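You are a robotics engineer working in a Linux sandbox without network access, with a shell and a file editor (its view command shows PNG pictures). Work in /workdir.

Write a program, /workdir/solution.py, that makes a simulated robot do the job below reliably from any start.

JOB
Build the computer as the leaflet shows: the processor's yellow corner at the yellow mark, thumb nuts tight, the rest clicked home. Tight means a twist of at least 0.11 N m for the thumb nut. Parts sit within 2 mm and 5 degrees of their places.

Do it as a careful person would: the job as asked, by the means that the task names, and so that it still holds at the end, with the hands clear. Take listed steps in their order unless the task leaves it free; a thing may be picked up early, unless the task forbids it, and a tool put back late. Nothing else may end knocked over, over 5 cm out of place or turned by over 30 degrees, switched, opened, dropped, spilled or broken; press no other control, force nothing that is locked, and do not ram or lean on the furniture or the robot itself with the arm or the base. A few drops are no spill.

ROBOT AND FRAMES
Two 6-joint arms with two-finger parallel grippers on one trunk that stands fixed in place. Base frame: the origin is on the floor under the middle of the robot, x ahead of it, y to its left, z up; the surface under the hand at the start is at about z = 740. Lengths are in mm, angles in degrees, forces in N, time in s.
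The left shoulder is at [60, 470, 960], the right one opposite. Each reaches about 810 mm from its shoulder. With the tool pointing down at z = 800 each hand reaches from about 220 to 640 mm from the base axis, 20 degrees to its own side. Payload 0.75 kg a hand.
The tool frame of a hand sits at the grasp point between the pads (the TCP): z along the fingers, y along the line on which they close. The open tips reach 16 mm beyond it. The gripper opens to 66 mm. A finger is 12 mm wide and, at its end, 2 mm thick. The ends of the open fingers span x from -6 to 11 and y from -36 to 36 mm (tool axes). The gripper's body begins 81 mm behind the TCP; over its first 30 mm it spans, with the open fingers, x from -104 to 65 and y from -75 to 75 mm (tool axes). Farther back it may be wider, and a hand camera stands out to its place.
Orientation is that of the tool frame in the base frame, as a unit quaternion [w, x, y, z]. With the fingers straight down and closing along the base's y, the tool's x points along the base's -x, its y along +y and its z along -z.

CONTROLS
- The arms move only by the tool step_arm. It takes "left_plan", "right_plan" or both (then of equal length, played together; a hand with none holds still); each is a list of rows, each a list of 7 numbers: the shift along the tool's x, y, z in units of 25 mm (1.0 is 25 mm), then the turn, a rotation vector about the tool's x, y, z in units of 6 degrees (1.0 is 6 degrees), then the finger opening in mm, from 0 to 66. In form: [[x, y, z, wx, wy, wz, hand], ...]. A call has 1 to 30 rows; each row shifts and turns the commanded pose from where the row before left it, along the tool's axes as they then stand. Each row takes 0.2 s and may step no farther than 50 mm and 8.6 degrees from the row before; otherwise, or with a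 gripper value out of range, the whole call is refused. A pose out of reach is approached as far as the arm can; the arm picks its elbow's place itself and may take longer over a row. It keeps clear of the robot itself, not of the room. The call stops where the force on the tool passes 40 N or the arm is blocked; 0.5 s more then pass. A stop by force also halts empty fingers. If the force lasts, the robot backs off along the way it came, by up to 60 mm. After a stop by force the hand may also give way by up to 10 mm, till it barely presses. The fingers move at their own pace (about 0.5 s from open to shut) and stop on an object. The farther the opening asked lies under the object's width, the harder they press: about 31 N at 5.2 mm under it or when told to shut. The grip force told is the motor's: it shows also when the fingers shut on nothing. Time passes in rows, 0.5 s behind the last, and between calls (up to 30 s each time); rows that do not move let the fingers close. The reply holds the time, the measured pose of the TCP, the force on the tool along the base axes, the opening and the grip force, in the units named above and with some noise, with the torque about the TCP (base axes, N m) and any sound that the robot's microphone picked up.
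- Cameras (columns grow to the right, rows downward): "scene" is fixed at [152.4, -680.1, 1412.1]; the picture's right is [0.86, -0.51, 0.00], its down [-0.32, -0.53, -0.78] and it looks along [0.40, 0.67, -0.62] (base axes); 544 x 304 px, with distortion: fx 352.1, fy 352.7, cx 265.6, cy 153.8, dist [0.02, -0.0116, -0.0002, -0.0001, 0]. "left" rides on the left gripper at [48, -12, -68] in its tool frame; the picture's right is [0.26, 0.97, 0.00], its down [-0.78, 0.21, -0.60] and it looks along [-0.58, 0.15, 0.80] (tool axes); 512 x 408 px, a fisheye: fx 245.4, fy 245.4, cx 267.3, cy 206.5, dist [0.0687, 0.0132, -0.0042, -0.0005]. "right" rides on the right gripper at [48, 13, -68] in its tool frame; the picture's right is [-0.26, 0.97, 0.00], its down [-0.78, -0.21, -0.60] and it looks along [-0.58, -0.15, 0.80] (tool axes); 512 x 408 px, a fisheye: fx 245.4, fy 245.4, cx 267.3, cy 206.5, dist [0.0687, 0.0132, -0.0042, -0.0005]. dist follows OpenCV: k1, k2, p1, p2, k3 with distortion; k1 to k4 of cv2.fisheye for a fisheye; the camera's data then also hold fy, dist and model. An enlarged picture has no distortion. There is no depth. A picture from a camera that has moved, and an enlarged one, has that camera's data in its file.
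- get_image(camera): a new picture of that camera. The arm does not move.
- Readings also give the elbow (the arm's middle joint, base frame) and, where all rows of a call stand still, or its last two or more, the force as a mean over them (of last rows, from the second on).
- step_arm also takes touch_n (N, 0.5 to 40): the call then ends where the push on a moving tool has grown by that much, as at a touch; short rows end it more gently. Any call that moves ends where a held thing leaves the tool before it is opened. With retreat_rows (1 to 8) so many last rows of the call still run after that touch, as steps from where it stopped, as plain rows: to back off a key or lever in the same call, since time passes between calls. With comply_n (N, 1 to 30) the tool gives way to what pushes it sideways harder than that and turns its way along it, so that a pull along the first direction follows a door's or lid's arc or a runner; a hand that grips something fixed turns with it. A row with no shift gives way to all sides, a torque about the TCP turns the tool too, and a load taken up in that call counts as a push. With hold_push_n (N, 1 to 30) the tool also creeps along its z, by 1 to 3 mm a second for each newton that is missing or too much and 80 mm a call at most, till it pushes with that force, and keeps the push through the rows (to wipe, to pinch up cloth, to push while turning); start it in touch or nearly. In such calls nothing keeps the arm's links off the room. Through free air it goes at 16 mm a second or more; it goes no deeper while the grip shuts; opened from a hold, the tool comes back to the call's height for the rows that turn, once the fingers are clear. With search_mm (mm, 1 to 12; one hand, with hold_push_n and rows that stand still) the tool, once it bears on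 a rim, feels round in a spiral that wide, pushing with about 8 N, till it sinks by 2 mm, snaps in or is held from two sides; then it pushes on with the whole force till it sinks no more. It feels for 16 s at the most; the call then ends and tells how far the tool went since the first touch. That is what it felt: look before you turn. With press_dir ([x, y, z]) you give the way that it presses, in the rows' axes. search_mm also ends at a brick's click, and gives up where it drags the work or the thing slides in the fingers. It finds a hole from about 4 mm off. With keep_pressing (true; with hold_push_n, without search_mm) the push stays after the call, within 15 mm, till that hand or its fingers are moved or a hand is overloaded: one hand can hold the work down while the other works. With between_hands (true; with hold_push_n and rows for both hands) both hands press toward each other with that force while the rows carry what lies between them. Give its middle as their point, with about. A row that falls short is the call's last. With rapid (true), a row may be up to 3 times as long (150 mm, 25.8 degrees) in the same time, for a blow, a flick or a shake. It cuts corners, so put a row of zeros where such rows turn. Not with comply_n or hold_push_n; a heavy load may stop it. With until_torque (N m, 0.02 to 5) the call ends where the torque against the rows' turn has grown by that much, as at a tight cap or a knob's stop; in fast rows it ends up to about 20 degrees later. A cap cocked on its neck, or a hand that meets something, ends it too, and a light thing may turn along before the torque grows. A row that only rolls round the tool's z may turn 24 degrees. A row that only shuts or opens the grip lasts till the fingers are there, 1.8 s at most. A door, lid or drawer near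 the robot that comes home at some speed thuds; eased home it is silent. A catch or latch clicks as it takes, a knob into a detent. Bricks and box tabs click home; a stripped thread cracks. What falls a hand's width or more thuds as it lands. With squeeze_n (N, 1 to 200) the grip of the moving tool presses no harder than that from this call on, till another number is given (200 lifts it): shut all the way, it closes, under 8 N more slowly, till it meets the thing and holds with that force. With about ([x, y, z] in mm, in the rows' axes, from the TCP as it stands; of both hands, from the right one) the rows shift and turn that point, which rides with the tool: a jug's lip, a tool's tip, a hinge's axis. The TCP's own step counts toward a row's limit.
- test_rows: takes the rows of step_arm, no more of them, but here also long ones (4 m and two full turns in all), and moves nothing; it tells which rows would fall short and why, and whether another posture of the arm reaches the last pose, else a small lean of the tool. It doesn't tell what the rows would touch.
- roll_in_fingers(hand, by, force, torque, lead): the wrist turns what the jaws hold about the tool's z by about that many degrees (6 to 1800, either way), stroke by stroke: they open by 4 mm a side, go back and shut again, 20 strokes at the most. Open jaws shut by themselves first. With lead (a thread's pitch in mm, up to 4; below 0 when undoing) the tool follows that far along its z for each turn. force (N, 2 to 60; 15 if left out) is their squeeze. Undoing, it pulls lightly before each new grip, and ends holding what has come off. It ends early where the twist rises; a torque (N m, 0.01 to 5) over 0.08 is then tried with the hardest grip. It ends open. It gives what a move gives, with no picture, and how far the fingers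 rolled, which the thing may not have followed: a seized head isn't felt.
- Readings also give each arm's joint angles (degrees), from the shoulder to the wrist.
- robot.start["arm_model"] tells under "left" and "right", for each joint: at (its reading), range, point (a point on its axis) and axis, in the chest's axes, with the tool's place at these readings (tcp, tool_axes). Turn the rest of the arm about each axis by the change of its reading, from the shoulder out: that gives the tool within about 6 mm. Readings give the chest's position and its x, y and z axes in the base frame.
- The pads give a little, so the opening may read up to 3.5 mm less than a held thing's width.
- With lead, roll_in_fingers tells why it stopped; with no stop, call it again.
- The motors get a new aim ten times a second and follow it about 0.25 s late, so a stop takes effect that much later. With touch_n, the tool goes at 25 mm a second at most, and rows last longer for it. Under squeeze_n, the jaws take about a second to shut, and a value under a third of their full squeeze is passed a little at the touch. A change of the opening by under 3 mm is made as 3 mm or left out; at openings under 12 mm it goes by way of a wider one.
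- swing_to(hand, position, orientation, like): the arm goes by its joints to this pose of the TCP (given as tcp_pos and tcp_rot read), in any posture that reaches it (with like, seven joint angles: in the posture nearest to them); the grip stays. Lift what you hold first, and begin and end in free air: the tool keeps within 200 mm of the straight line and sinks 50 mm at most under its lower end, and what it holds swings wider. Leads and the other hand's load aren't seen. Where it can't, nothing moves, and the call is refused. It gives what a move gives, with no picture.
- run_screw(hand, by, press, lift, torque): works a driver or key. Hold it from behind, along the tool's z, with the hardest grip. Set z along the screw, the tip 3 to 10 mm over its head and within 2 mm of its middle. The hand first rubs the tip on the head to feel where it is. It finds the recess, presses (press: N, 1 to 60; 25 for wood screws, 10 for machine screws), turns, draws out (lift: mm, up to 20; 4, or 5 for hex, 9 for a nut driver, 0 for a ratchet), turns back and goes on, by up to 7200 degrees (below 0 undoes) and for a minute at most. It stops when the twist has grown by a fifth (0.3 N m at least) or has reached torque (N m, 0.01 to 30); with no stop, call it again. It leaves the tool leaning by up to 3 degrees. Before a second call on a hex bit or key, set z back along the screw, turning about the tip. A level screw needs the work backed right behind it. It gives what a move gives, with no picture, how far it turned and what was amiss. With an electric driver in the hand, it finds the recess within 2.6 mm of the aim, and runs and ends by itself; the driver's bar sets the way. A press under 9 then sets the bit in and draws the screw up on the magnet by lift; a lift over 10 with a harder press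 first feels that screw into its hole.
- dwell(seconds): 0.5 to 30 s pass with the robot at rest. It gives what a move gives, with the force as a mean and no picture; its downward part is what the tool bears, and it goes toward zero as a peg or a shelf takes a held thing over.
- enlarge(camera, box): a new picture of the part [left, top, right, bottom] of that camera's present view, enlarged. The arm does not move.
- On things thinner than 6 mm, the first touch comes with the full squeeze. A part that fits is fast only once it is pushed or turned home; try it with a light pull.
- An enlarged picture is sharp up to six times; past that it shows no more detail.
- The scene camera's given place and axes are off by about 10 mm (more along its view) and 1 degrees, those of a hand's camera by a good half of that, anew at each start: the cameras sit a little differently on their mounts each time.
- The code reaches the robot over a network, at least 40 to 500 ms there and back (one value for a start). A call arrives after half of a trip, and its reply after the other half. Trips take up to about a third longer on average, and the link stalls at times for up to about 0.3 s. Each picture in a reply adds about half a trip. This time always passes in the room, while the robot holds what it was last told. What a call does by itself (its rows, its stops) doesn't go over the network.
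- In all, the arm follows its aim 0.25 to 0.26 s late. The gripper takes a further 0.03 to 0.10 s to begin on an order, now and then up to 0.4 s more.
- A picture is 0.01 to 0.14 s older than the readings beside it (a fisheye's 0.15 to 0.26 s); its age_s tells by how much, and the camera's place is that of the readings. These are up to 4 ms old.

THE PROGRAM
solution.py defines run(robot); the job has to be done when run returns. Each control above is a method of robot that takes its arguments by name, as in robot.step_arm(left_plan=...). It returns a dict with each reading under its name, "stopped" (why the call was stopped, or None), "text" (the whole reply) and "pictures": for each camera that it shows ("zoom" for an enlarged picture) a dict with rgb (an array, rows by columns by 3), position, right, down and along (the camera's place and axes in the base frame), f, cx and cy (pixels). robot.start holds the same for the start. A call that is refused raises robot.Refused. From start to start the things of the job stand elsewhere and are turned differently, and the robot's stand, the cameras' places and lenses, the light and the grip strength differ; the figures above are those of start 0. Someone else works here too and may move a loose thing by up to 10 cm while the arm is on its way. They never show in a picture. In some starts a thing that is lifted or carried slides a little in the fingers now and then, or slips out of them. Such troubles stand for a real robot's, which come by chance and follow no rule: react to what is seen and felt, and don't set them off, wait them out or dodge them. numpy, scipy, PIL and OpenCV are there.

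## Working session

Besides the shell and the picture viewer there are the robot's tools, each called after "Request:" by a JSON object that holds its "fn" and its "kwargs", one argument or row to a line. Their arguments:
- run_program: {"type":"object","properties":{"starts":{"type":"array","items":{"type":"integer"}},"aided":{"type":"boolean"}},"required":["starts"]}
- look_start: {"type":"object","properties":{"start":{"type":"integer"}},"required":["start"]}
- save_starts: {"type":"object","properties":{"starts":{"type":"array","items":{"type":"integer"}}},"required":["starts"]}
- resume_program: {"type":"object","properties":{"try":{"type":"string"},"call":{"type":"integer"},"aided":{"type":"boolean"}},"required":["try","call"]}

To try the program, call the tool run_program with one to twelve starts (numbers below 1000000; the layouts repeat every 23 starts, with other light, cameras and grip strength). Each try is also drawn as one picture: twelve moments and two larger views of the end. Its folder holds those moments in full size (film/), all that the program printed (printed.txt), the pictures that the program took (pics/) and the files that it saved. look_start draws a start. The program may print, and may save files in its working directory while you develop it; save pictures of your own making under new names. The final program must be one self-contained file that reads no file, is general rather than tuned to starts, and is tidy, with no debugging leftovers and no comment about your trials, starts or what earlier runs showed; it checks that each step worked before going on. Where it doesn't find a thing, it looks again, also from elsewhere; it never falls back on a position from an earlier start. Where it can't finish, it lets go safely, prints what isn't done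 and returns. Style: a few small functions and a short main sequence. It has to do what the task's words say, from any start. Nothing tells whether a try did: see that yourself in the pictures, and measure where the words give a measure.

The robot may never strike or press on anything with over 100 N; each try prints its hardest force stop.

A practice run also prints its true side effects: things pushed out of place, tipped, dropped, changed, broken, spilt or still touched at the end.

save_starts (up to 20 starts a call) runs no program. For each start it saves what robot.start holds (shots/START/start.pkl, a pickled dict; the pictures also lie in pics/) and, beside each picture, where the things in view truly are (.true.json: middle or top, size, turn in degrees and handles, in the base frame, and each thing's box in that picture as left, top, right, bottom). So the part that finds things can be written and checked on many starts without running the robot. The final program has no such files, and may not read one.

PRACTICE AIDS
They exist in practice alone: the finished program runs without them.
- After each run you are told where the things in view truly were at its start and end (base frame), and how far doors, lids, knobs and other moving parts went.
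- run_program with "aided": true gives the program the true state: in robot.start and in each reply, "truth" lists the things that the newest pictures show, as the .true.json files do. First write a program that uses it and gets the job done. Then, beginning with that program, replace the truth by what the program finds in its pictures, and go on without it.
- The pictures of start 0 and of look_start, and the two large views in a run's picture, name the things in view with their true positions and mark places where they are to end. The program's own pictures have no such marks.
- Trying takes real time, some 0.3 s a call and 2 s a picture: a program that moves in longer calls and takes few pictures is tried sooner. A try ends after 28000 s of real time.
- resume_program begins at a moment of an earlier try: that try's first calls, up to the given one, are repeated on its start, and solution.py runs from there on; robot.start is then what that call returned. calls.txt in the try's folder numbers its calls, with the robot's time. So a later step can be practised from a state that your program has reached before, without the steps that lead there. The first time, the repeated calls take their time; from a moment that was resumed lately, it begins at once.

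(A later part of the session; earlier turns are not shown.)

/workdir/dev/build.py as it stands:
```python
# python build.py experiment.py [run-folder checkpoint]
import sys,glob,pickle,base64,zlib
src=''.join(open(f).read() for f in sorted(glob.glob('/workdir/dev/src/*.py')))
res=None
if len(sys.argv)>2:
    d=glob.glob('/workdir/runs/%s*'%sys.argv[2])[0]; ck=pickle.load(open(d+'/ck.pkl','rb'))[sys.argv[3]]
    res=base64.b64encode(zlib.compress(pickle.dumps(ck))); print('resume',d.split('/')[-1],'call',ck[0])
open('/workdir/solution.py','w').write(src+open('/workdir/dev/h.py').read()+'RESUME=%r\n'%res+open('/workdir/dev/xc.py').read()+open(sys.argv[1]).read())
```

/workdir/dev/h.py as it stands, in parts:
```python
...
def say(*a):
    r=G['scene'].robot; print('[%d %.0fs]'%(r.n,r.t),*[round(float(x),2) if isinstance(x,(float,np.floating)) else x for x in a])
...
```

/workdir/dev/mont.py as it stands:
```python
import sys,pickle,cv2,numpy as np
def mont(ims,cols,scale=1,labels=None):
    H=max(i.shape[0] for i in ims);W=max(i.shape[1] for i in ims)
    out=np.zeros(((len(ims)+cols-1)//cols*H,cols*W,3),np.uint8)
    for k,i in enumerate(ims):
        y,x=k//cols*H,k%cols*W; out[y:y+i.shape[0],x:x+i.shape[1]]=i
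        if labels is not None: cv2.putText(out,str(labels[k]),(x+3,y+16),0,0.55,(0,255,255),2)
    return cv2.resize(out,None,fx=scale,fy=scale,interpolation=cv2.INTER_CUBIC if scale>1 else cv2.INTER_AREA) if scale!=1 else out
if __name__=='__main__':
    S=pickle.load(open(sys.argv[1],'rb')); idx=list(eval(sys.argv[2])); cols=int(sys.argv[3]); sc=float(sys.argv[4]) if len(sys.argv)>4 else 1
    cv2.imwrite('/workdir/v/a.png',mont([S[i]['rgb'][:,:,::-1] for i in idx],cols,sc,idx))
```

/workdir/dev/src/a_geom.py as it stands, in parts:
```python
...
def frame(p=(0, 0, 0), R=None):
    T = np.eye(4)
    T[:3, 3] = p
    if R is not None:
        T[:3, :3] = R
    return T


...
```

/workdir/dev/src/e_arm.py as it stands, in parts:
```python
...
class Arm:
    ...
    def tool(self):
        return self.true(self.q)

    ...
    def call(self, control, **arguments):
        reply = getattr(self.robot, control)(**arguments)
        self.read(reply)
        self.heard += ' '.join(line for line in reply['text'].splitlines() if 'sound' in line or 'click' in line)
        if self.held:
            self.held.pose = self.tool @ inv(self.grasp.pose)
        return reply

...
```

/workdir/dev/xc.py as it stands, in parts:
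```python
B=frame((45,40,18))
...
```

```bash
cd /workdir/dev; cat src/c_kit.py src/d_kin.py
```

```text
# ---------------------------------------------------------------- the kit
# The world frame is the kit's: its origin is the middle of the mat's top, its axes are the base's.

BLUE, WOOD, GREY, BLACK, GREEN = (70, 105, 155), (165, 120, 80), (115, 115, 125), (24, 24, 26), (50, 115, 78)
WHITE, GOLD, DARK, RED, TEAL = (225, 225, 225), (215, 180, 80), (72, 70, 76), (175, 30, 30), (25, 135, 140)
YELLOW, COPPER, PURPLE, CREAM = (220, 175, 45), (150, 75, 35), (80, 40, 140), (215, 195, 160)
STEEL, LIME, SLATE = (190, 190, 200), (60, 160, 60), (50, 65, 90)
QUARTERS = ((1, 1), (-1, 1), (-1, -1), (1, -1))
BOARD_HOLES = ((-90, -90), (90, 90), (-50, -90), (-30, 90))


def rounded(x, y, dx, dy, r, z0, z1, colour, **more):
    a = np.radians([0, 30, 60, 90])
    return prism([(x + sx * (dx / 2 - r + r * c), y + sy * (dy / 2 - r + r * s))
                  for sx, sy in QUARTERS for c, s in zip(np.cos(a), np.sin(a))], z0, z1, colour, **more)


def guides(x, y, dx, dy, lx, ly, wall, z0, z1):
    """Four corner brackets round a seat."""
    walls = []
    for sx, sy in QUARTERS:
        px, py = x + sx * dx / 2, y + sy * dy / 2
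        walls += [box(px, px + sx * wall, py - sy * ly, py + sy * wall, z0, z1, BLACK, weight=0.5),
                  box(px - sx * lx, px, py, py + sy * wall, z0, z1, BLACK, weight=0.5)]
    return walls


BENCH = Shape([
    box(-215, 400, -800, 800, -40, -8, WOOD, weight=0),
    block(0, 0, 355.5, 831.2, -8, 0, BLUE, side=WOOD, weight=0.5),
    *[box(-180, 180, s * 418.3, s * 432, -8, 12.7, WOOD, weight=0.2) for s in (1, -1)],
    rounded(45, 0, 220, 300, 7.7, 0, 9.6, GREY, side=DARK),
    *[disc(45 + x, 40 + y, 5.45, 9.6, 18, (235, 210, 120), sides=6, side=(130, 100, 35)) for x, y in BOARD_HOLES],
    *[disc(45 + x, 40 + y, 1.7, 18, 29, WHITE, weight=0.5) for x, y in BOARD_HOLES[:2]],
    *[disc(45 + x, 40 + y, 2.2, 18, 24, GREY, weight=0) for x, y in BOARD_HOLES[2:]],
    disc(-30, -110, 13.9, 9.6, 28, DARK, side=BLACK), disc(-30, -110, 9.5, 28, 28.1, (8, 8, 8)),
    *[block(95, y, 78.6, 15.6, 9.6, 32, BLACK) for y in (-94, -126)],
    *[block(110, y, 78, 15, 0, 17, SLATE, weight=0) for y in (-300, -360)],
    *[block(90, y, 137, 7, 0, 7.9, SLATE, weight=0) for y in (-195, -240)]])
LEAFLET = Shape([box(195, 400, -300, 300, -8, 300, WHITE, weight=0)])

BOARD = Shape([
    block(0, 0, 200, 200, 0, 2, GREEN),
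    block(42, 12, 38.3, 38.3, 2, 3.8, GOLD), *guides(42, 12, 38.5, 38.5, 8.3, 8.3, 1.4, 2, 6.2),
    block(-16, 25, 20.3, 70, 2, 4, DARK), *guides(-16, 25, 20.3, 70.4, 1, 26.2, 3.2, 2, 4.1),
    prism([(10.8, 31.4), (10.8, 43.3), (22.7, 43.3)], 2, 2.1, YELLOW),
    block(-84, -50, 27.7, 29.2, 2, 6.3, GREY),
    block(-88, 46.5, 8, 31.8, 2, 8.8, WHITE), block(-52, 16, 8, 92.8, 2, 8.8, WHITE),
    *[block(31, y, 136.5, 6.5, 2, 8, BLACK, weight=0.3) for y in (-65, -87)],
    box(-14.8, 75, 76.2, 100, 2, 29.2, STEEL, side=(35, 70, 50)),
    *[disc(42, y, 4.5, 2, 13.8, WHITE, side=(20, 60, 35), weight=0.5) for y in (-40, 64)],
    *[disc(42, y, 2, 13.8, 25, STEEL, weight=0) for y in (-40, 64)],
    *[disc(88, 12 * k - 22, 3.1, 2, 9.6, WHITE, side=(20, 60, 35)) for k in range(7)],
    *[disc(x, y, r, 2, z, colour) for x, y in BOARD_HOLES for r, z, colour in ((5.7, 2.1, WHITE), (2.85, 2.2, BLACK))]])
PROCESSOR = Shape([block(0, 0, 38, 38, 0, 1.3, GREEN), block(0, 0, 33.8, 33.8, 1.3, 4, (165, 165, 160)),
                   prism([(-16.5, 16.5), (-16.5, 3.5), (-3.5, 16.5)], 4, 4.1, (240, 215, 80))])
COOLER = Shape([block(0, 0, 36, 36, 0, 9.4, COPPER, weight=0), block(0, 0, 52.2, 78.4, 9.4, 31.8, COPPER, weight=0.6),
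                block(0, 0, 18, 119.8, 6.5, 8.5, STEEL), *[disc(0, y, 3.05, 8.5, 8.6, BLACK) for y in (52, -52)],
                *guides(0, 0, 51.3, 51.3, 9.6, 9.6, 1.6, 31.8, 36)])
FAN = Shape([rounded(0, 0, 50.1, 50.1, 3, 0, 15.2, CREAM, side=(130, 115, 90)), disc(0, 0, 22.9, 15.2, 15.3, (45, 42, 38))])
SINK = Shape([block(0, 0, 22, 72, 0, 3, (45, 25, 95), weight=0.5), block(0, 0, 20.3, 72, 3, 13.5, PURPLE, side=(40, 20, 90))])
NUT = Shape([disc(0, 0, 5.15, 0, 29.2, RED, side=(130, 15, 15)), disc(0, 0, 8.5, 29.2, 43, RED, side=(130, 15, 15))])
MEMORY = Shape([block(0, 0, 132.6, 7.3, 6.1, 35.9, RED), box(-66.3, -34.5, -3.65, 3.65, 35.9, 36, WHITE),
                block(0, 0, 131, 1.4, 0, 6.1, GOLD, weight=0)])
GRAPHICS = Shape([block(0, 0, 16, 162, 5, 70.2, DARK, side=(45, 47, 55)), block(0, 0, 1.6, 88, 0, 5, GOLD, weight=0)])
SOUND = Shape([block(0, 0, 11.8, 107.4, 7.3, 56.7, YELLOW), block(0, 0, 1.6, 26, 0, 7.3, GOLD, weight=0)])
DRIVE = Shape([block(0, 0, 69.6, 6.9, 0, 100, TEAL)])
BUTTON = Shape([disc(0, 0, 9, 0, 17, SLATE, weight=0.3), disc(0, 0, 11.95, 17, 23.5, LIME, side=(40, 115, 45)),
                disc(0, 0, 8, 23.5, 25.5, LIME, weight=0)])

FINGER = [Solid([(x, y, 15) for x in (-2.2, 7.8) for y in (0, 1.4)]
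                + [(x, y, -39) for x in (-20.4, 19.3) for y in (4.8, 22.9)], BLACK),
          Solid([(x, y, z) for z, xs, ys in ((-39, (-20.4, 19.3), (4.8, 22.9)), (-52, (-25, 29), (6, 28)),
                                             (-81, (-22, 22), (8, 28))) for x in xs for y in ys], BLACK, weight=0)]
FINGERS = Shape(FINGER), Shape([Solid(s.points * [1, -1, 1], BLACK, weight=s.weight) for s in FINGER])
PALM = Shape([box(-22, 22, -75, 75, -108, -81, BLACK, weight=0), box(-30, 30, -32, 32, -215, -108, BLACK, weight=0),
              box(-104, -30, -23, 23, -140, -96, BLACK, weight=0)])


PINCH = np.array([2.8, 0, 10])


class Grasp:
    """A way to hold a part: the tool's pose in the part's frame, the width held, and how much to shun it."""

    def __init__(self, pose, width, cost, skew=0):
        self.pose, self.width, self.cost, self.skew = pose, width, cost, skew


def pinches(point, axis, width, way=-Z, tilts=range(-60, 61, 5), skews=(0,), cost=0.0):
    """Grasps that close along `axis` and reach as deep as `point` along `way`, tilted about that axis and skewed."""
    found = []
    for tilt in tilts:
        along = rot(np.multiply(axis, tilt)) @ way
        middle = point - 5 * way * (np.cos(np.radians(tilt)) + abs(np.sin(np.radians(tilt))))
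        for across in (axis, -axis):
            for skew in skews:
                R = rot(way * skew) @ np.array([np.cross(across, along), across, along]).T
                found.append(Grasp(frame(middle - R @ PINCH, R), width, cost + abs(tilt) / 60 + abs(skew) / 5, skew))
    return found


def slid(point, along, offsets, price, *how, **more):
    """The same pinches at several offsets along a line, at a price for each mm."""
    return [g for d in offsets for g in pinches(np.array(point) + d * along, *how, cost=price * abs(d), **more)]


def round_pinches(z, width, **more):
    return [g for turn in range(0, 180, 15) for g in pinches(z * Z, rot(Z * turn) @ Y, width, **more)]


class Kind:
    """A kind of part: its shape, where the kit keeps it, how it can be held, and the turns that leave it alike."""

    def __init__(self, name, shape, homes, grasps, turns=(0,), weight=0.3):
        self.name, self.shape, self.homes, self.grasps, self.turns = name, shape, homes, grasps, turns
        self.weight = weight
        self.skin = shape.skin(max(5, shape.radius / 8))


SKEWS = (0, -6, 6, -12, 12, -18, 18, -24, 24)
ANY_TURN = range(0, 360, 15)
KINDS = {kind.name: kind for kind in (
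    Kind('motherboard', BOARD, [(50, 290, 12)], slid((12, 88.1, 8), X, (0, -10), 0.02, Y, 23.8), weight=2.5),
    Kind('processor', PROCESSOR, [(-115, 210, 10)],
         [g for a, b in ((X, Y), (Y, X)) for g in slid((0, 0, -0.7), a, (0, -4, 4), 0.1, b, 38, skews=SKEWS)]),
    Kind('cooler', COOLER, [(-115, 330, 0)], slid((0, 0, 18), Y, (0, -10, 10, -20, 20), 0.05, X, 52.2, skews=SKEWS), (0, 180)),
    Kind('thumb nut', NUT, [(-120, y, 0) for y in (135, 83, 31, -21)], round_pinches(30.5, 17.5), ANY_TURN),
    Kind('fan', FAN, [(-120, -90, 0)],
         [g for a, b in ((X, Y), (Y, X)) for g in slid((0, 0, 4), a, (0, -7, 7), 0.05, b, 50, skews=SKEWS)], (0, 90, 180, 270)),
    Kind('heat sink', SINK, [(-135, -185, 0)], slid((0, 0, 4), Y, (0, -12, 12, -24, 24), 0.03, X, 20.3), (0, 180)),
    Kind('memory stick', MEMORY, [(90, -195, 2), (90, -240, 2)], slid((0, 0, 18), X, range(-45, 46, 15), 0.03, Y, 7.3)),
    Kind('sound card', SOUND, [(-85, -320.7, 2)], slid((0, 0, 36), Y, range(-30, 31, 15), 0.03, X, 11.8)),
    Kind('graphics card', GRAPHICS, [(-20, -317.6, 2)], slid((0, 0, 48), Y, range(-45, 46, 15), 0.03, X, 16)),
    Kind('power button', BUTTON, [(-140, -290, 0)], round_pinches(18, 24), ANY_TURN),
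    Kind('drive', DRIVE, [(110, -300, 0), (110, -360, 0)], slid((0, 0, 78), X, (0, -15, 15), 0.03, Y, 6.9)))}


class Part(Body):
    """A part; `seen` tells that its place is roughly known, `sure` that it can serve as a landmark."""

    def __init__(self, kind, home):
        super().__init__(kind.shape, frame(home))
        self.kind, self.seen, self.sure, self.fitted = kind, True, True, False

    @property
    def middle(self):
        return apply(self.pose, self.shape.middle)


# ---------------------------------------------------------------- arm kinematics

SHOULDER = {'left': np.array([60.0, 470, 960]), 'right': np.array([60.0, -470, 960])}
SIGNS = {'left': np.array([-1, 1, 1, -1, 1, -1]), 'right': np.ones(6)}
AXES = (Z, Y, Y, Z, Y, Z)
LINKS = np.array([(0, 0, 0), (60, 0, 300), (0, 0, 300), (0, 0, 0), (0, 0, 0), (0, 0, 199.7)])
LOWEST, HIGHEST = np.array([-170, -100, 22, -165, -100, -170]), np.array([170, 69, 170, 165, 120, 170])


def chain(side, q):
    """The frame of each joint, and last that of the tool."""
    frames = [frame(SHOULDER[side])]
    for turn, axis, link in zip(q, AXES, LINKS):
        R = rot(axis * turn)
        frames.append(frames[-1] @ frame(R @ link, R))
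    return frames


def forward(side, q):
    return chain(side, q)[-1]


def jacobian(side, q):
    """Shift (mm) and turn (degrees) of the tool per degree of each joint."""
    *joints, tool = chain(side, q)
    axes = np.array([T[:3, :3] @ axis for T, axis in zip(joints, AXES)])
    arms = tool[:3, 3] - np.array([T[:3, 3] for T in joints])
    return np.hstack([np.radians(np.cross(axes, arms)), axes]).T


def stretch(side, T):
    """How far the wrist is from the shoulder; the arm is straight at 606 mm."""
    return np.linalg.norm(T[:3, 3] - LINKS[5, 2] * T[:3, 2] - SHOULDER[side])


def inverse(side, T, near=None):
    """Joint angles for a tool pose: with the wrist bent down, or else closest to `near`."""
    w = T[:3, 3] - LINKS[5, 2] * T[:3, 2] - SHOULDER[side]
    upper, fore, crank = np.hypot(60, 300), 300, heading((300, 60))
    bend = np.arccos(np.clip((w @ w - upper ** 2 - fore ** 2) / (2 * upper * fore), -1, 0.99))
    lift = heading((w[2], np.hypot(w[0], w[1]))) - heading((upper + fore * np.cos(bend), fore * np.sin(bend)))
    q = [heading(w), lift - crank, np.degrees(bend) + crank]
    M = (rot(Z * q[0]) @ rot(Y * (q[1] + q[2]))).T @ T[:3, :3]
    roll, pitch, spin = heading(M[:2, 2]), angle(M[:, 2], Z), heading((-M[2, 0], M[2, 1]))
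    options = [np.array([*q, roll, pitch, spin]), np.array([*q, roll + 180, -pitch, spin + 180])]
    if near is None:
        return options[0]
    return min((near + wrap(option - near) for option in options), key=lambda option: np.abs(option - near).sum())


def gap(A, B):
    """Shift and turn, along the base axes, that lead from pose B to pose A."""
    return np.r_[A[:3, 3] - B[:3, 3], rotvec(A[:3, :3] @ B[:3, :3].T)]


def between(A, B, share):
    d = gap(B, A) * share
    return frame(A[:3, 3] + d[:3], rot(d[3:]) @ A[:3, :3])


def aimed(azimuth, tilt, roll=0):
    """Tool orientation whose fingers lean by `tilt` from straight down toward `azimuth`."""
    return rot(Z * azimuth) @ rot(Y * (180 - tilt)) @ rot(Z * roll)
```

```bash
cd /workdir/dev; cat src/e_arm.py
```

```text
# ---------------------------------------------------------------- arm control

KIT_AT = np.array([500.0, -20, 748])
STIFFNESS = np.array([1050, 3800, 4500, 700, 1200, 400])
EYES = {'left': twist([47.7, -12.2, -68.2, -31.1, -24.05, 72.35]), 'right': twist([47.7, 12.7, -68.3, -25.72, -33.42, 100.78])}
OPEN = 66
# The errors of an arm's readings: joint offsets, flex of shoulder and elbow, place of the base, play in the joints.
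OFFSET, FLEX, BASE, PLAY = slice(0, 6), slice(6, 8), slice(8, 11), slice(11, 17)
PLAY_SIZE = np.array([0.08, 0.08, 0.08, 0.15, 0.15, 0.15])
HAND_BALLS = np.array([(0, 0, -150, 45), (-65, 0, -118, 45), (0, 48, -92, 36), (0, -48, -92, 36), (0, 0, -92, 40), (48, 0, -72, 24),
                       (0, 35, -50, 30), (0, -35, -50, 30), (0, 25, -10, 26), (0, -25, -10, 26)])
CLOUD = np.vstack([np.zeros(3), np.random.default_rng(0).normal(size=(2000, 3))])
RADII = np.r_[np.full(7, 50), np.full(7, 42), HAND_BALLS[:, 3]]


class Trouble(Exception):
    """A step did not go as it should."""


class Arm:
    """One arm: its readings, the joint angles it is told, and what pictures have taught about its errors."""

    def __init__(self, robot, side):
        self.robot, self.side, self.eye = robot, side, EYES[side]
        self.errors = np.r_[np.zeros(8), -KIT_AT, np.zeros(6)]
        self.doubt = np.diag(np.r_[1.5, 1.2, 1.5, 2.5, 2.5, 2.5, 1, 1, 15, 15, 1, PLAY_SIZE] ** 2)
        self.edges = np.zeros((2, 6))
        self.opening, self.held, self.grasp, self.aim, self.heard = OPEN, None, None, None, ''
        self.q = None
        self.read(robot.start)
        self.aim = self.q + self.slack(self.q).mean(0)
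        self.told_eye = inv(forward(side, self.q)) @ camera_pose(robot.start['pictures'][side])
        self.sample = {key: value for key, value in robot.start['pictures'][side].items()}

    def read(self, reply):
        side = self.side
        w, *v = reply[side + '_tcp_rot']
        q = np.delete(reply[side + '_joint angles'], 2) * SIGNS[side]
        self.refine(q, frame(reply[side + '_tcp_pos'], Rotation.from_quat([*v, w]).as_matrix()))
        self.force, self.moment = np.array(reply[side + '_force']), np.array(reply[side + '_moment'])
        self.width = reply[side + '_grip_width']

    def refine(self, q, tool):
        """Take in joint readings, sharpened by the finer reading of the tool's pose."""
        J = jacobian(self.side, q)
        q = q + np.linalg.solve(J.T @ J + 2 * np.eye(6), J.T @ gap(tool, forward(self.side, q)))
        if self.q is not None:
            keep = np.ones(17)
            keep[PLAY] = np.exp(-np.abs(q - self.q) / 6 - 0.05)
            self.errors, self.doubt = self.errors * keep, self.doubt * np.outer(keep, keep)
            self.doubt[PLAY, PLAY] += np.diag((1 - keep[PLAY] ** 2) * PLAY_SIZE ** 2)
        self.q = q

    def levers(self, q):
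        """The lever (m) that a weight at the tool has on each joint."""
        return -np.degrees(jacobian(self.side, q)[2]) / 1000

    def joint_errors(self, q):
        """The matrix that turns the errors into angles at the joints."""
        M = np.zeros((6, 17))
        M[:, OFFSET] = M[:, PLAY] = np.eye(6)
        M[1:3, FLEX] = np.diag(self.levers(q)[1:3] - [0.5, 0.3])
        return M

    def true(self, q):
        return shifted(forward(self.side, q + self.joint_errors(q) @ self.errors), self.errors[BASE])

    @property
    def tool(self):
        return self.true(self.q)

    @property
    def shoulder(self):
        return SHOULDER[self.side] + self.errors[BASE]

    def solve(self, T, near=None):
        """The joint readings at which the tool truly stands at T."""
        q = inverse(self.side, shifted(T, -self.errors[BASE]), near)
        return q - self.joint_errors(q) @ self.errors

    def margin(self, T, near=None):
        """How many degrees the tightest joint has to spare at T."""
        if stretch(self.side, shifted(T, -self.errors[BASE])) > 603:
            return -99.0
        q = self.solve(T, near)
        if np.linalg.norm((apply(T, [-30, 0, -170]) - self.errors[BASE])[:2]) < 230:
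            return -99.0
        return min((q - LOWEST).min(), (HIGHEST - q).min(), abs(q[4]) - 8)

    def sensitivity(self):
        H = jacobian(self.side, self.q) @ self.joint_errors(self.q)
        H[:3, BASE] = np.eye(3)
        return H

    def learn(self, tool, doubt):
        """Kalman update from a sighting of the tool's true pose."""
        H = self.sensitivity()
        gain = self.doubt @ H.T @ np.linalg.inv(H @ self.doubt @ H.T + doubt)
        self.errors = self.errors + gain @ gap(tool, self.tool)
        self.doubt = self.doubt - gain @ H @ self.doubt

    def bodies(self, q=None):
        tool = self.tool if q is None else self.true(q)
        return [Body(shape, tool @ frame(Y * s * self.width / 2)) for shape, s in zip(FINGERS, (1, -1))] + [Body(PALM, tool)]

    def balls(self, q):
        """The middles of the balls that cover the arm."""
        frames = chain(self.side, q + self.joint_errors(q) @ self.errors)
        shoulder, elbow, wrist = (frames[k][:3, 3] for k in (0, 2, 3))
        return np.vstack([np.linspace(shoulder, elbow, 7), np.linspace(elbow, wrist, 7),
                          apply(frames[-1], HAND_BALLS[:, :3])]) + self.errors[BASE]

    def slack(self, q):
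        """How far the command must lead each joint to move it down and up its scale, against weight and friction."""
        lever = self.levers(q)
        sag = -lever * [0, 2.35, 1.4, 3.5, 3, 0]
        if self.held:
            sag = sag + self.bear(apply(inv(self.grasp.pose), self.held.shape.middle), self.held.kind.weight * Z, q)
        friction = np.array([0.25, 0.21 + abs(lever[1]), 0.35, 0.15, 0.17, 0.3])
        return np.array([sag - friction, sag + friction]) + self.edges

    def call(self, control, **arguments):
        reply = getattr(self.robot, control)(**arguments)
        self.read(reply)
        self.heard += ' '.join(line for line in reply['text'].splitlines() if 'sound' in line or 'click' in line)
        if self.held:
            self.held.pose = self.tool @ inv(self.grasp.pose)
        return reply

    def swing(self, aim):
        T = forward(self.side, aim)
        *v, w = Rotation.from_matrix(T[:3, :3]).as_quat()
        self.call('swing_to', hand=self.side, position=T[:3, 3].tolist(), orientation=[w, *v],
                  like=np.insert(aim * SIGNS[self.side], 2, 0).tolist())
        self.aim, self.edges = aim, 0.6 * self.edges

    def send(self, aims, **options):
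        """Play commanded joint angles as rows."""
        rows, last = [], self.aim
        for aim in aims:
            aim = np.clip(aim, LOWEST - [4, 3, 8, 9, 4, 4], HIGHEST + [4, 0.9, 6, 9, 5, 4])
            d = gap(forward(self.side, aim), forward(self.side, last))
            count = int(max(np.linalg.norm(d[:3]) / 42, np.linalg.norm(d[3:]) / 7.5, np.abs(aim - last).max() / 12)) + 1
            steps = np.linspace(last, aim, count + 1)
            for a, b in zip(steps, steps[1:]):
                d = untwist(inv(forward(self.side, a)) @ forward(self.side, b))
                rows.append((b, [*(d / [25, 25, 25, 6, 6, 6]).round(6).tolist(), float(self.opening)]))
            last = aim
        for start in range(0, len(rows), 30):
            some = rows[start:start + 30]
            reply = self.call('step_arm', **{self.side + '_plan': [row for _, row in some]}, **options)
            self.aim = some[-1][0]
            if reply['stopped']:
                self.aim = self.q + self.slack(self.q).mean(0)
                raise Trouble('the %s arm stopped: %s' % (self.side, reply['stopped']))

    def follow(self, path, free=True, **options):
        """Move through joint readings, leading each joint by its slack; in free air, learn that slack."""
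        lead, last, aims, heading_ = self.aim - self.q, self.q, [], np.zeros(6)
        for q in path:
            lead = np.clip(lead + 10 * (q - last), *self.slack(q))
            heading_ = np.clip(heading_ + q - last, -0.3, 0.3)
            aims.append(q + lead)
            last = q
        before = self.q
        self.send(aims, **options)
        if free:
            self.learn_slack(heading_ * (np.abs(self.q - before) > 0.15))

    def learn_slack(self, moved):
        beyond = self.aim - self.q - self.slack(self.q)
        at_edge = [(moved < -0.1) | (beyond[0] < 0), (moved > 0.1) | (beyond[1] > 0)]
        self.edges = np.clip(self.edges + 0.35 * beyond * at_edge, -0.8, 0.8)
        self.edges[:, 3:] = self.edges[:, 3:].mean(0)

    def line(self, start, goal, pace):
        """Joint readings along a straight line, `pace` mm apart and closer toward the end."""
        d = gap(goal, start)
        count = int(max(np.linalg.norm(d[:3]), 4 * np.linalg.norm(d[3:])) / pace) + 1
        shares = np.r_[np.arange(1, count) / count, 1 - 0.4 / count, 1 - 0.12 / count, 1]
        path = [self.q]
        for share in shares:
            path.append(self.solve(between(start, goal, share), path[-1]))
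        return path[1:]

    def move(self, goal, pace=10, free=True):
        self.follow(self.line(self.tool, goal, pace), free)

    def nudge(self, goal, point, free=True):
        """Bring a point of the tool to its goal by a pure shift of the command, which leaves the wrist calm."""
        tool, J = self.tool, jacobian(self.side, self.q)
        J[:3] += np.cross(np.radians(J[3:].T), tool[:3, :3] @ point).T
        miss = np.r_[apply(goal, point) - apply(tool, point), gap(goal, tool)[3:]]
        band, per_mm = self.slack(self.q), np.linalg.inv(jacobian(self.side, self.aim))[:, :3]
        shift, before = np.zeros(3), self.q
        for size in (5, 2, 0.7, 0.25):
            shifts = shift + size * CLOUD
            lead = np.clip(self.aim - self.q, *band) + shifts @ per_mm.T
            left = miss - (lead - np.clip(lead, *band)) @ J.T
            shift = shifts[(((left / [0.3, 0.3, 1, 1, 1, 1]) ** 2).sum(1) + (shifts ** 2).sum(1) / 150).argmin()]
        self.send([inverse(self.side, shifted(forward(self.side, self.aim), shift), self.aim)])
        if free:
            self.learn_slack(self.q - before)

    def miss(self, goal, point):
        return apply(goal, point) - apply(self.tool, point)

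    def settle(self, goal, point=PINCH, within=(0.6, 1.5, 0.9), tries=6):
        """Correct the tool until a point of it is close enough to its goal: sideways, in height and in angle."""
        for _ in range(tries):
            miss, askew = self.miss(goal, point), np.abs(gap(goal, self.tool)[3:]).max()
            if askew > within[2] or miss[2] > within[1] or np.linalg.norm(miss) > 5:
                self.follow([self.solve(goal, self.q)] * 2)
            elif np.hypot(*miss[:2]) > within[0] or miss[2] < -within[1]:
                self.nudge(goal, point)
            else:
                return True
        return False

    def lower(self, goal, point):
        """Creep straight down to a pose, or until something bears the tool; tells the height that is left."""
        stuck = 0
        while stuck < 3 and self.miss(goal, point)[2] < -0.4:
            height = -self.miss(goal, point)[2]
            self.nudge(shifted(goal, max(height - 2.5, -0.8) * Z), point, free=False)
            stuck = stuck + 1 if height + self.miss(goal, point)[2] < 0.5 else 0
            say('  lower', -self.miss(goal, point), self.force)
        return -self.miss(goal, point)[2]

    def grip(self, opening, squeeze=200):
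        self.opening = float(np.clip(opening, 0, OPEN))
        self.send([self.aim], squeeze_n=squeeze)

    def bear(self, point, force, q):
        """The lead of each joint that makes a point of the tool push with a force."""
        lever = self.true(q)[:3, :3] @ point
        J = jacobian(self.side, q)
        return (np.degrees(J[:3]).T @ force + J[3:].T @ np.cross(lever, force)) / STIFFNESS

    def press(self, point, force, rows=4):
        """Push a point of the tool with a force from where it stands, and wait for it to give."""
        sag = self.slack(self.q)
        lead = self.bear(point, force, self.q)
        lead = lead + sag.mean(0) + np.clip(lead, *(sag - sag.mean(0)))
        self.send(list(np.linspace(self.aim, self.q + lead, rows + 1)[1:]) + [self.q + lead])

    def relax(self):
        self.send(np.linspace(self.aim, self.q + self.slack(self.q).mean(0), 4)[1:])
```

```bash
cd /workdir/dev; cat src/f_scene.py src/g_plan.py src/h_skills.py
```

```text
# ---------------------------------------------------------------- the scene as the robot knows it

FLOOR = np.diag([0.02, 0.02, 0.02, 0.004, 0.004, 0.004])


class Scene:
    """The bench, the parts and both arms, kept in line with the hand cameras' pictures."""

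    def __init__(self, robot):
        self.robot = robot
        self.bench, self.leaflet = Body(BENCH, frame()), Body(LEAFLET, frame())
        self.parts = [Part(kind, home) for kind in KINDS.values() for home in kind.homes]
        self.arms = [Arm(robot, side) for side in SHOULDER]

    def other(self, arm):
        return self.arms[arm is self.arms[0]]

    def hands(self):
        return [body for arm in self.arms for body in arm.bodies()]

    def picture(self, arm, point=None, radius=None):
        """The whole view of a hand's camera, or an enlarged one of a ball round a point."""
        camera = arm.tool @ arm.eye
        if point is None:
            picture = self.robot.get_image(camera=arm.side)['pictures'][arm.side]
            arm.refine(arm.q, camera_pose(picture) @ inv(arm.told_eye))
            return Shot(picture, arm.tool @ arm.eye)
        wide = Shot(arm.sample, camera)
        half = np.clip(wide.f[0] * radius / np.linalg.norm(point - camera[:3, 3]), 40, 130)
        middle = np.clip(wide.project(point), half, wide.size - half)
        reply = self.robot.enlarge(camera=arm.side, box=[int(v) for v in (*(middle - half), *(middle + half))])
        return Shot(reply['pictures']['zoom'], camera)

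    def locate(self, arm, shots, without=(), search=True):
        """Find the camera among the things whose places are sure, and learn the arm's errors from that."""
        marks = [self.bench] + [part for part in self.parts if part.sure and part not in without]
        others = self.hands() + [part for part in self.parts if part not in marks and part.seen]
        for widen in (1.3, 3) if search else (1.3,):
            H, tool = arm.sensitivity(), arm.tool
            spread = widen * np.linalg.cholesky(H @ arm.doubt @ H.T + np.diag([1, 1, 1, 0.1, 0.1, 0.1]))
            fit = Fit(shots, marks, others, frame(tool[:3, 3]), spread, search)
            if fit.score > 0.45 and fit.count > 60:
                arm.learn(inv(fit.move) @ tool, 4 * fit.doubt + FLOOR)
                break
        for shot in shots:
            shot.pose = arm.tool @ arm.eye
        if arm.held:
            arm.held.pose = arm.tool @ inv(arm.grasp.pose)
        return fit.score > 0.45

    def look(self, arm, point=None, radius=45, without=()):
        shots = [self.picture(arm)]
        self.locate(arm, shots, without)
        if point is not None and shots[0].inside(shots[0].project(point), 20):
            shots.append(self.picture(arm, point, radius))
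            self.locate(arm, shots, without, search=False)
        return shots

    def calibrate_eye(self, arm, shots):
        """Find where the camera sits on its hand from the outline of the open fingers."""
        for spread in ([5, 5, 6, 0.4, 0.4, 0.4], [3, 3, 4, 0.3, 0.3, 0.3]):
            for shot in shots:
                shot.pose = arm.tool @ arm.eye
            fit = Fit(shots, arm.bodies()[:2], [], shots[0].pose, spread)
            arm.eye = inv(arm.tool) @ inv(fit.move) @ shots[0].pose

    def find_kit(self, shots):
        """Shift the kit under the first pictures until its colours match them."""
        xs, ys = np.meshgrid(np.arange(-200, 200, 14.0), np.arange(-440, 440, 14.0))
        eye = np.array([0, 0, 5000.0])
        rays = unit(np.c_[xs.ravel(), ys.ravel(), np.zeros(xs.size)] - eye)
        depth, _, _, colour = cast([self.bench] + self.parts, eye, rays)
        points, model = eye + rays * depth[:, None], hue(colour)
        shifts = np.array([(x, y, 0) for x in range(-120, 121, 10) for y in range(-180, 181, 10)], float)
        total = np.zeros(len(shifts))
        for shot in shots:
            pixels = shot.project(points + shifts[:, None])
            seen = lookup(cv2.GaussianBlur(shot.rgb, (0, 0), 4), pixels)
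            w = (shot.inside(pixels) & (seen.max(-1) > 55))[..., None]
            a, b = (w * (v - (w * v).sum(1, keepdims=True) / (1 + w.sum(1, keepdims=True))) for v in (hue(seen), model))
            total += (a * b).sum((1, 2)) / np.sqrt(((a * a).sum((1, 2)) + 3) * ((b * b).sum((1, 2)) + 3))
        for arm in self.arms:
            arm.errors[BASE] -= shifts[total.argmax()]

    def measure(self, part, shots, spread, at=None, search=True):
        """Fit a part's pose to the shots; the spread of its error is given about a point."""
        others = self.hands() + [self.bench] + [other for other in self.parts if other is not part and other.seen]
        fit = Fit(shots, [part], others, frame(part.middle if at is None else at), spread, search)
        if fit.good:
            part.pose = fit.move @ part.pose
        return fit

    def look_at_held(self, arm, point, radius, spread=(1.5, 0.8, 1.5, 1.5, 3, 1.5)):
        """Measure how a part sits in the fingers, with the same hand's camera."""
        shots = self.look(arm, point, radius)
        tool = arm.tool
        fit = self.measure(arm.held, shots, np.kron(np.eye(2), tool[:3, :3]) * spread, tool[:3, 3])
        arm.grasp.pose, arm.grasp.doubt = inv(arm.held.pose) @ tool, 4 * fit.doubt + FLOOR
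        snap('held %.2f' % fit.score, shots)
        return fit.good

    def watch_held(self, arm, point, radius):
        """Measure where a held part is, with the other hand's camera."""
        shots = self.look(self.other(arm), point, radius)
        H = arm.sensitivity()
        fit = self.measure(arm.held, shots, 1.5 * np.linalg.cholesky(H @ arm.doubt @ H.T + arm.grasp.doubt), arm.tool[:3, 3])
        if fit.good:
            arm.learn(arm.held.pose @ arm.grasp.pose, arm.grasp.doubt + 4 * fit.doubt)
            arm.grasp.pose = inv(arm.held.pose) @ arm.tool
        snap('watch %.2f' % fit.score, shots)
        return fit.good


# ---------------------------------------------------------------- planning

TIP_SKIN, ROOT_SKIN, PALM_SKIN = Shape(FINGER[:1]).skin(4), Shape(FINGER[1:]).skin(10), PALM.skin(12)
BALL = unit([(x, y, z) for x in (-1, 0, 1) for y in (-1, 0, 1) for z in (-1, 0, 1) if x or y or z])


def hand_skin(arm, opening):
    """Points on a hand in the tool frame, and the room that each of them wants."""
    fingers = [(skin + Y * opening / 2) * [1, s, 1] for skin in (TIP_SKIN, ROOT_SKIN) for s in (1, -1)]
    camera = apply(EYES[arm.side], 10.5 * BALL - 11 * Z)
    points = np.vstack(fingers + [camera, PALM_SKIN])
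    return points, np.interp(points[:, 2], [-100, -60, 0], [5, 3.5, 0])


def room(scene, arm, tool, opening, moved=None):
    """The room that a hand has to spare at a pose, with some parts put at other poses."""
    points, wanted = hand_skin(arm, opening)
    points, moved = apply(tool, points), moved or {}
    bodies = [scene.bench, scene.leaflet] + [Body(p.shape, moved.get(p, p.pose)) for p in scene.parts if p.seen or p in moved]
    return min((body.distance(points) - wanted).min() for body in bodies)


def headroom(scene, arm, tool):
    """The room round a hand and its load on the way somewhere."""
    points = hand_skin(arm, arm.width)[0][::3]
    if arm.held:
        points = np.vstack([points, apply(inv(arm.grasp.pose), arm.held.kind.skin)])
    points = apply(tool, points)
    bodies = [scene.bench, scene.leaflet] + [p for p in scene.parts if p.seen and p is not arm.held]
    return min(body.distance(points).min() for body in bodies)


def gape(grasp):
    """How far to open the fingers round a part."""
    return min(OPEN, grasp.width + 11 + grasp.width * abs(grasp.skew) / 60)


def reach_cost(arm, tool):
    """What it costs to work at a pose: infinite out of reach, and more near the joints' limits."""
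    margin = min(arm.margin(tool), arm.margin(shifted(tool, 25 * Z)) + 2) if arm.margin(tool) > 0 else -1
    return 3 * np.exp(-margin / 2.5) if margin > 0 else np.inf


def room_cost(scene, arm, part, pose, grasp):
    spare = min(room(scene, arm, shifted(pose @ grasp.pose, lift * Z), gape(grasp), {part: pose}) for lift in (0, 14))
    return 2 * np.exp(-spare) if spare > 0 else np.inf


def elbow_room(scene, arm, q, other_q=None):
    """The room between an arm and the other one."""
    other = scene.other(arm)
    balls = other.balls(other.q if other_q is None else other_q)
    return (np.linalg.norm(arm.balls(q)[:, None] - balls, axis=2) - RADII - RADII[:, None]).min()


def travel(scene, arm, goal, shoo=True):
    """Carry a hand to a pose, high enough to clear everything."""
    start = arm.tool
    for height in np.arange(min(start[2, 3], goal[2, 3]), 330, 15):
        high = [shifted(T, Z * max(0, height - T[2, 3])) for T in (start, goal)]
        ends = arm.solve(high[0], arm.q), arm.solve(high[1])
        count = int(max(np.abs(ends[1] - ends[0]).max() / 7, np.linalg.norm(gap(*high)[:3]) / 30)) + 2
        across = list(np.linspace(*ends, count))
        if all(headroom(scene, arm, arm.true(q)) > 24 for q in across):
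            break
    down = [arm.solve(between(high[1], goal, s), ends[1]) for s in np.linspace(0, 1, int((high[1] - goal)[2, 3] / 15) + 2)]
    if shoo and min(elbow_room(scene, arm, q) for q in across + down) < 25:
        park(scene, scene.other(arm))
    if high[0][2, 3] > start[2, 3] + 1:
        arm.follow(arm.line(start, high[0], 15)[:-2])
    arm.swing(arm.q + arm.slack(arm.q).mean(0))
    if min(abs(q[4]) for q in across) < 12:
        for q in across[4::5] + across[-1:]:
            arm.swing(q + arm.slack(q).mean(0))
        across = []
    arm.follow(across + down)


def park(scene, arm):
    side = np.sign(SHOULDER[arm.side][1])
    travel(scene, arm, frame(arm.shoulder + [230, -60 * side, 20], aimed(-15 * side, 0)), shoo=False)


def viewpoint(arm, point, azimuth, tilt, roll, distance):
    """The tool pose from which a hand's camera sees a point just past the fingers."""
    R = aimed(azimuth, tilt, roll) @ rot(18 * Y)
    return frame(point - distance * aimed(azimuth, tilt)[:, 2] - R @ arm.eye[:3, 3], R)


def visible(scene, camera, points, other, q, without):
    """The share of some points that a camera can see past the other arm, at these joint angles, and the parts."""
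    rays, far = unit(points - camera), np.linalg.norm(points - camera, axis=1)
    bodies = other.bodies(q) + [scene.bench, scene.leaflet] + [p for p in scene.parts if p.seen and p not in without]
    balls = other.balls(q)[:16] - camera
    along = np.clip(rays @ balls.T, 0, far[:, None])
    hidden = ((balls ** 2).sum(1) - 2 * along * (rays @ balls.T) + along ** 2 < RADII[:16] ** 2).any(1)
    return np.mean((cast(bodies, camera, rays)[0] > far - 1) & ~hidden)


def watch(scene, arm, part, pose, q):
    """Take a free hand to where it sees a part well while the other arm holds it at the joint angles q."""
    points, point = apply(pose, part.kind.skin[::max(1, len(part.kind.skin) // 60)]), apply(pose, part.shape.middle)
    other = scene.other(arm)
    sight = unit(point - (other.true(q) @ other.eye)[:3, 3])
    options = []
    for azimuth, tilt, roll, distance in product(range(-180, 180, 20), (25, 38, 50, 60), (0, 180), (200, 260, 330)):
        tool = viewpoint(arm, point, azimuth, tilt, roll, distance + part.shape.radius / 2)
        if arm.margin(tool) > 4 and min(elbow_room(scene, arm, arm.solve(tool), at) for at in (q, other.solve(shifted(other.true(q), 50 * Z)))) > 40:
            options.append((distance / 400 + abs(sight @ aimed(azimuth, tilt)[:, 2]) + abs(tilt - 40) / 40
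                            + np.abs(arm.solve(tool) - arm.q).max() / 400, tool))
    best = np.inf, None
    for cost, tool in sorted(options, key=lambda option: option[0]):
        if cost < best[0] and headroom(scene, arm, tool) > 28:
            cost += 3 * (1 - visible(scene, (tool @ arm.eye)[:3, 3], points, other, q, [part]))
            best = min(best, (cost, tool), key=lambda option: option[0])
    arm.opening = OPEN
    travel(scene, arm, best[1])
    snap('post', scene.look(arm, point, part.shape.radius + 25))


def plan_direct(scene, part, goal, arms=None):
    """The best hand, grasp and final pose for taking a part straight to its goal."""
    options = []
    ends = [(abs(wrap(turn)) / 900, goal @ frame(R=rot(Z * turn))) for turn in part.kind.turns]
    for arm in arms or scene.arms:
        known = {}
        for grasp in part.kind.grasps:
            cost = grasp.cost + reach_cost(arm, part.pose @ grasp.pose)
            for extra, end in ends if cost < np.inf else ():
                key = ((end @ grasp.pose).round(2) + 0.0).tobytes()
                if key not in known:
                    known[key] = reach_cost(arm, end @ grasp.pose)
                options.append((cost + known[key] + extra, arm, grasp, end))
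    best = (np.inf,)
    for cost, arm, grasp, end in sorted(options, key=lambda option: option[0])[:400]:
        if cost >= best[0]:
            break
        cost += room_cost(scene, arm, part, end, grasp)
        if cost < best[0]:
            cost += room_cost(scene, arm, part, part.pose, grasp)
        if cost < best[0]:
            best = cost, arm, grasp, end
    return best


# ---------------------------------------------------------------- picking and placing

def begin(scene):
    """Find the kit and each camera's place in the first pictures."""
    shots = [Shot(arm.sample, arm.tool @ arm.eye) for arm in scene.arms]
    for arm, shot in zip(scene.arms, shots):
        scene.calibrate_eye(arm, [shot])
        shot.pose = arm.tool @ arm.eye
    scene.find_kit(shots)
    for arm, shot in zip(scene.arms, shots):
        for _ in range(2):
            shot.pose = arm.tool @ arm.eye
            scene.locate(arm, [shot])
        snap('begin', [shot])


SURVEY = ((-100, 300, -10, 0, 0), (60, 270, -10, 30, 70), (-110, 90, -45, 10, -80), (60, 60, -45, 35, 0))


def survey(scene):
    """Look over the whole bench with both hands."""
    shots = []
    for arm in scene.arms:
        side = np.sign(SHOULDER[arm.side][1])
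        for x, y, azimuth, tilt, roll in SURVEY:
            travel(scene, arm, viewpoint(arm, np.array([x, y * side, 0]), azimuth * side, tilt, roll * side, 300))
            shots += scene.look(arm)
            snap('survey', shots[-1:]); say(arm.errors[:11], arm.margin(arm.tool))
    return shots


def pick(scene, arm, part, grasp, squeeze=200):
    """Close in on a part with a look at each stage, grip it and lift it."""
    arm.opening = gape(grasp)
    travel(scene, arm, shifted(part.pose @ grasp.pose, 45 * Z))
    for height, spread in ((20, [4, 4, 1, 1, 1, 4]), (0, [1, 1, 0.5, 0.5, 0.5, 1])):
        shots = scene.look(arm, part.middle, part.shape.radius, without=[part])
        fit = scene.measure(part, shots, spread)
        say('pick look', fit.score, untwist(part.pose)); snap('pick', shots)
        arm.move(shifted(part.pose @ grasp.pose, height * Z), 6)
    shots = scene.look(arm, without=[part]); snap('down', shots)
    ok = arm.settle(part.pose @ grasp.pose, within=(1.0, 1.2, 1.0))
    say('at grasp', ok, gap(arm.tool, part.pose @ grasp.pose))
    arm.grip(0, squeeze)
    say('gripped', arm.width, gap(arm.tool, part.pose @ grasp.pose), arm.force)
    arm.held, arm.grasp, part.sure = part, Grasp(inv(part.pose) @ arm.tool, grasp.width, 0), False
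    before = arm.grasp.pose
    arm.move(shifted(arm.tool, 25 * Z), 5)
    ok = scene.look_at_held(arm, part.middle, part.shape.radius, (2, 2, 2, 3, 4, 3))
    say('lifted', ok, arm.width, untwist(before @ inv(arm.grasp.pose)), untwist(part.pose), arm.force)


def sight(scene, arm, goal):
    """Measure the held part with both cameras."""
    part = arm.held
    point, radius = (part.middle + goal[:3, 3]) / 2, part.shape.radius + 12
    a = scene.look_at_held(arm, point, radius)
    own = gap(part.pose, goal)
    b = scene.watch_held(arm, point, radius)
    say('sight', a, b, own, gap(part.pose, goal))


def align(scene, arm, goal, height, tries=3):
    """Bring the held part to some height over its goal, by sight."""
    hover = shifted(goal, height * Z)
    askew = np.clip(40 / arm.held.shape.radius, 0.35, 1.2)
    for k in range(tries):
        sight(scene, arm, goal)
        miss = gap(arm.held.pose, hover)
        if np.hypot(*miss[:2]) < 0.6 and -1.5 < miss[2] < 2 and np.abs(miss[3:]).max() < askew:
            return True
        far = np.linalg.norm(miss[:3]) > 5
        if far:
            arm.move(shifted(hover, 1.5 * Z) @ arm.grasp.pose, 4)
        ok = arm.settle(hover @ arm.grasp.pose, inv(arm.grasp.pose)[:3, 3], (0.5, 1.5, askew))
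        say(' settled', ok, gap(arm.held.pose, hover))
    return False
```

```bash
cd /workdir; ls runs; ls runs/021*/ runs/021*/film; cat dev/x1.py dev/vw.py dev/ed.py dev/lib.py; tail -30 runs/021*/printed.txt | cut -c1-250
```

```text
002_start1
004_start4
005_start6
006_start6
007_start29
008_start4
009_start29
010_start1
010_start29
010_start3
011_start29
012_start29
013_start29
014_start29
015_start29
016_start29
017_start29
018_start29
019_start29
020_start29
021_start29
runs/021_start29/:
calls.txt
ck.pkl
film
film.png
log.pkl
pics
printed.txt
solution.py

runs/021_start29/film:
00_48s.png
01_61s.png
02_76s.png
03_84s.png
04_94s.png
05_105s.png
06_118s.png
07_133s.png
08_151s.png
09_160s.png
10_180s.png
11_197s.png
def experiment(scene):
    part=scene.parts[0]
    arm,end=carry(scene,part,B,13.5)
    assert insert(scene,arm,end,11)
    sight(scene,arm,end); release(scene,arm)
    part.pose=B; part.sure=part.fitted=True
    checkpoint('board')
    part=scene.parts[5]; scene.parts[6].seen=scene.parts[6].sure=False
    arm,end=carry(scene,part,B@frame((-90,-90,2)),11.5,[scene.arms[1]])
    checkpoint('nut over')
    arm.lower(end@arm.grasp.pose,foot(arm))
    sight(scene,arm,end)
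    checkpoint('nut on')
# python vw.py run 'indices' cols [scale] [raw]   : overlays of logged looks
exec(open('/workdir/dev/lib.py').read()); exec(open('/workdir/dev/h.py').read())
def load(run): return pickle.load(open(glob.glob('/workdir/runs/%s*'%run)[0]+'/log.pkl','rb'))
def unpack(entry):
    n,label,shots,state=entry; out=[]
    for d,j in shots:
        s=Shot.__new__(Shot); vars(s).update(d); s.slopes={}; s.rgb=cv2.imdecode(j,1); out.append(s)
    return set_state(state),out
if __name__=='__main__':
    L=load(sys.argv[1])
    if len(sys.argv)==2:
        print('; '.join('%d:#%d %s'%(i,e[0],e[1]) for i,e in enumerate(L))); sys.exit()
    ims=[];lab=[]; mode=sys.argv[5] if len(sys.argv)>5 else ''
    for i in eval(sys.argv[2]):
        sc,shots=unpack(L[i])
        for s in shots[-1:] if 'z' in mode else shots[:1] if 'w' in mode else shots:
            k=float(sys.argv[4])*512/max(s.size)
            s0=s.rgb; s.rgb=(255*(s.rgb/255.)**.75).astype(np.uint8)
            if 'r' in mode: im=cv2.resize(s.rgb[:,:,::-1],None,fx=k,fy=k,interpolation=cv2.INTER_CUBIC)
            else: im=overlay(s,[sc.bench]+[p for p in sc.parts if p.seen]+sc.hands(),[],k,7/k)
            ims.append(im); lab.append('%d #%d %s'%(i,L[i][0],L[i][1]))
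    show(mont(ims,int(sys.argv[3]),1,lab))
def sub(f,a,b,n=1):
    f='/workdir/dev/'+f
    s=open(f).read(); assert a in s,(f,a); open(f,'w').write(s.replace(a,b,n))
def cut(f,a,b,new):
    f='/workdir/dev/'+f
    s=open(f).read(); i=s.index(a); j=s.index(b,i+1) if b else len(s); open(f,'w').write(s[:i]+new+s[j:])
# loads the solution's modules for offline work
import glob,pickle,sys,time,os,json
for f in sorted(glob.glob('/workdir/dev/src/*.py')): exec(compile(open(f).read(),f,'exec'),globals())
sys.path.insert(0,'/workdir/dev')
from mont import mont
np.set_printoptions(precision=2,suppress=True,linewidth=200)
_t=open('/workdir/dev/dv.py').read(); exec(_t[_t.index('def overlay'):])
class Fake:
    def __init__(s,n): s.start=pickle.load(open(f'/workdir/shots/{n}/start.pkl','rb'))
OFF={2:(50,0),9:(50,0),19:(50,0),5:(0,-50),16:(0,-50),21:(0,-50),7:(50,-50),8:(0,50),18:(0,50),17:(0,-100),22:(0,100)}
[60 102s]   lower [ 0.19 -0.58 10.21] [ 2.6 -0.5  1.1]
[61 103s]   lower [ 0.56 -0.79 10.01] [1.4 0.4 2.3]
[62 104s]   lower [ 0.54 -0.74 10.03] [ 3.6 -2.1  1.2]
[63 105s]   lower [ 0.71 -0.83  9.99] [ 2.2 -2.1  1.1]
[64 107s] pressed [-1.21  1.93  1.47 -0.35 -1.02 -0.25] [ 1.7 -1.5  1. ]
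[68 107s] sight True True [-1.12  0.64  2.69 -0.69 -1.82 -0.17] [-0.28  0.84  2.77 -0.65 -1.61  0.  ]
[73 116s] released 0.6 [45.02 36.97 20.6   0.27  0.01  0.33]
[74 118s] checkpoint board
[74 118s] thumb nut right 0.03 [ -2.7   -0.72  45.5  178.46  23.49   0.  ] 0.0 0
[83 142s] pick look 0.45 [-120.57   31.86   -1.32    0.15   -0.43    0.71]
[86 146s] pick look 0.63 [-120.59   31.69   -1.78    0.27   -0.53    0.69]
[88 149s] at grasp True [-0.11 -0.92  1.12 -0.18  0.16  0.03]
[89 151s] gripped 16.2 [-0.15 -0.44  0.78 -0.09  0.01 -0.03] [0.8 0.3 6.7]
[92 153s] lifted True 16.2 [1.6  0.26 3.58 0.46 1.06 2.94] [-120.21   30.41   23.68    0.6     0.77    3.55] [ 0.4  0.4 -1.3]
[103 166s] sight True True [ 1.85 -1.47 23.32 -0.52 -0.42  0.14] [ 0.99 -0.92 21.09 -0.14 -0.92 -4.42]
[107 174s]  settled True [-0.01  0.45  1.5   0.23  0.08 -0.25]
[111 174s] sight True True [ 0.75 -0.7  13.52 -0.63 -0.11 -0.45] [ 0.31 -0.44 12.87 -0.41  0.4  -3.66]
[117 183s]  settled False [ 1.59  1.5   2.45  0.71 -0.69  0.07]
[118 185s] checkpoint nut over
[119 186s]   lower [ 0.85  0.7  12.36] [1.2 2.1 0.3]
[120 187s]   lower [ 0.51  0.3  10.32] [ 1.8  1.4 -0.9]
[121 188s]   lower [-0.38 -0.52  7.53] [ 2.5  1.9 -0.2]
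[122 189s]   lower [-0.09  0.71  6.12] [1.2 1.1 0.5]
[123 190s]   lower [0.31 0.89 4.67] [0.8 2.3 6.1]
[124 190s]   lower [0.36 0.93 4.72] [0.8 1.8 7.4]
[125 191s]   lower [0.49 1.05 4.65] [0.9 0.8 7.5]
[126 192s]   lower [0.57 1.12 4.69] [0.6 1.7 8.2]
[130 192s] sight True True [ 0.54 -0.02  5.49 -0.29  0.81 -0.31] [ 0.17  0.32  4.7  -0.03  0.72 -3.27]
[131 197s] checkpoint nut on
[131 197s] end
```

View /workdir/start0/pics/000_scene.png

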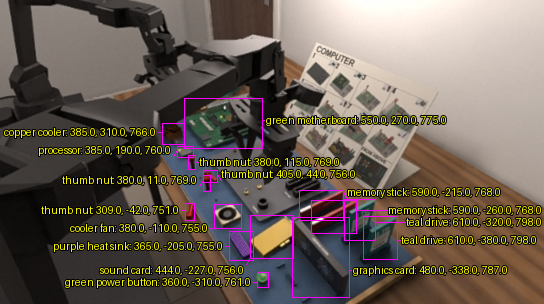

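```bash
cd /workdir/dev; cat > x3.py <<'E'
def experiment(scene):
    arm=scene.arms[1]; part=arm.held
    end=B@frame((-90,-90,2))
    for k in range(6):
        r=arm.call('roll_in_fingers',hand='right',by=360,force=15,torque=0.15,lead=1.0)
        if k==0: print(r['text']); print([k for k in r])
        say(arm.tool[:3,3],arm.force,arm.moment,arm.width,arm.q)
        g=scene.robot.get_image(camera='left'); print([(t['name'],t['centre'],t['yaw'],t['tilt']) for t in g['truth'] if 'nut' in t['name'] and t['centre'][0]>430])
        if 'twist' in r['text'] or r['stopped']: break
E
python build.py x3.py 021 'nut on'
```

```text
resume 021_start29 call 131
```

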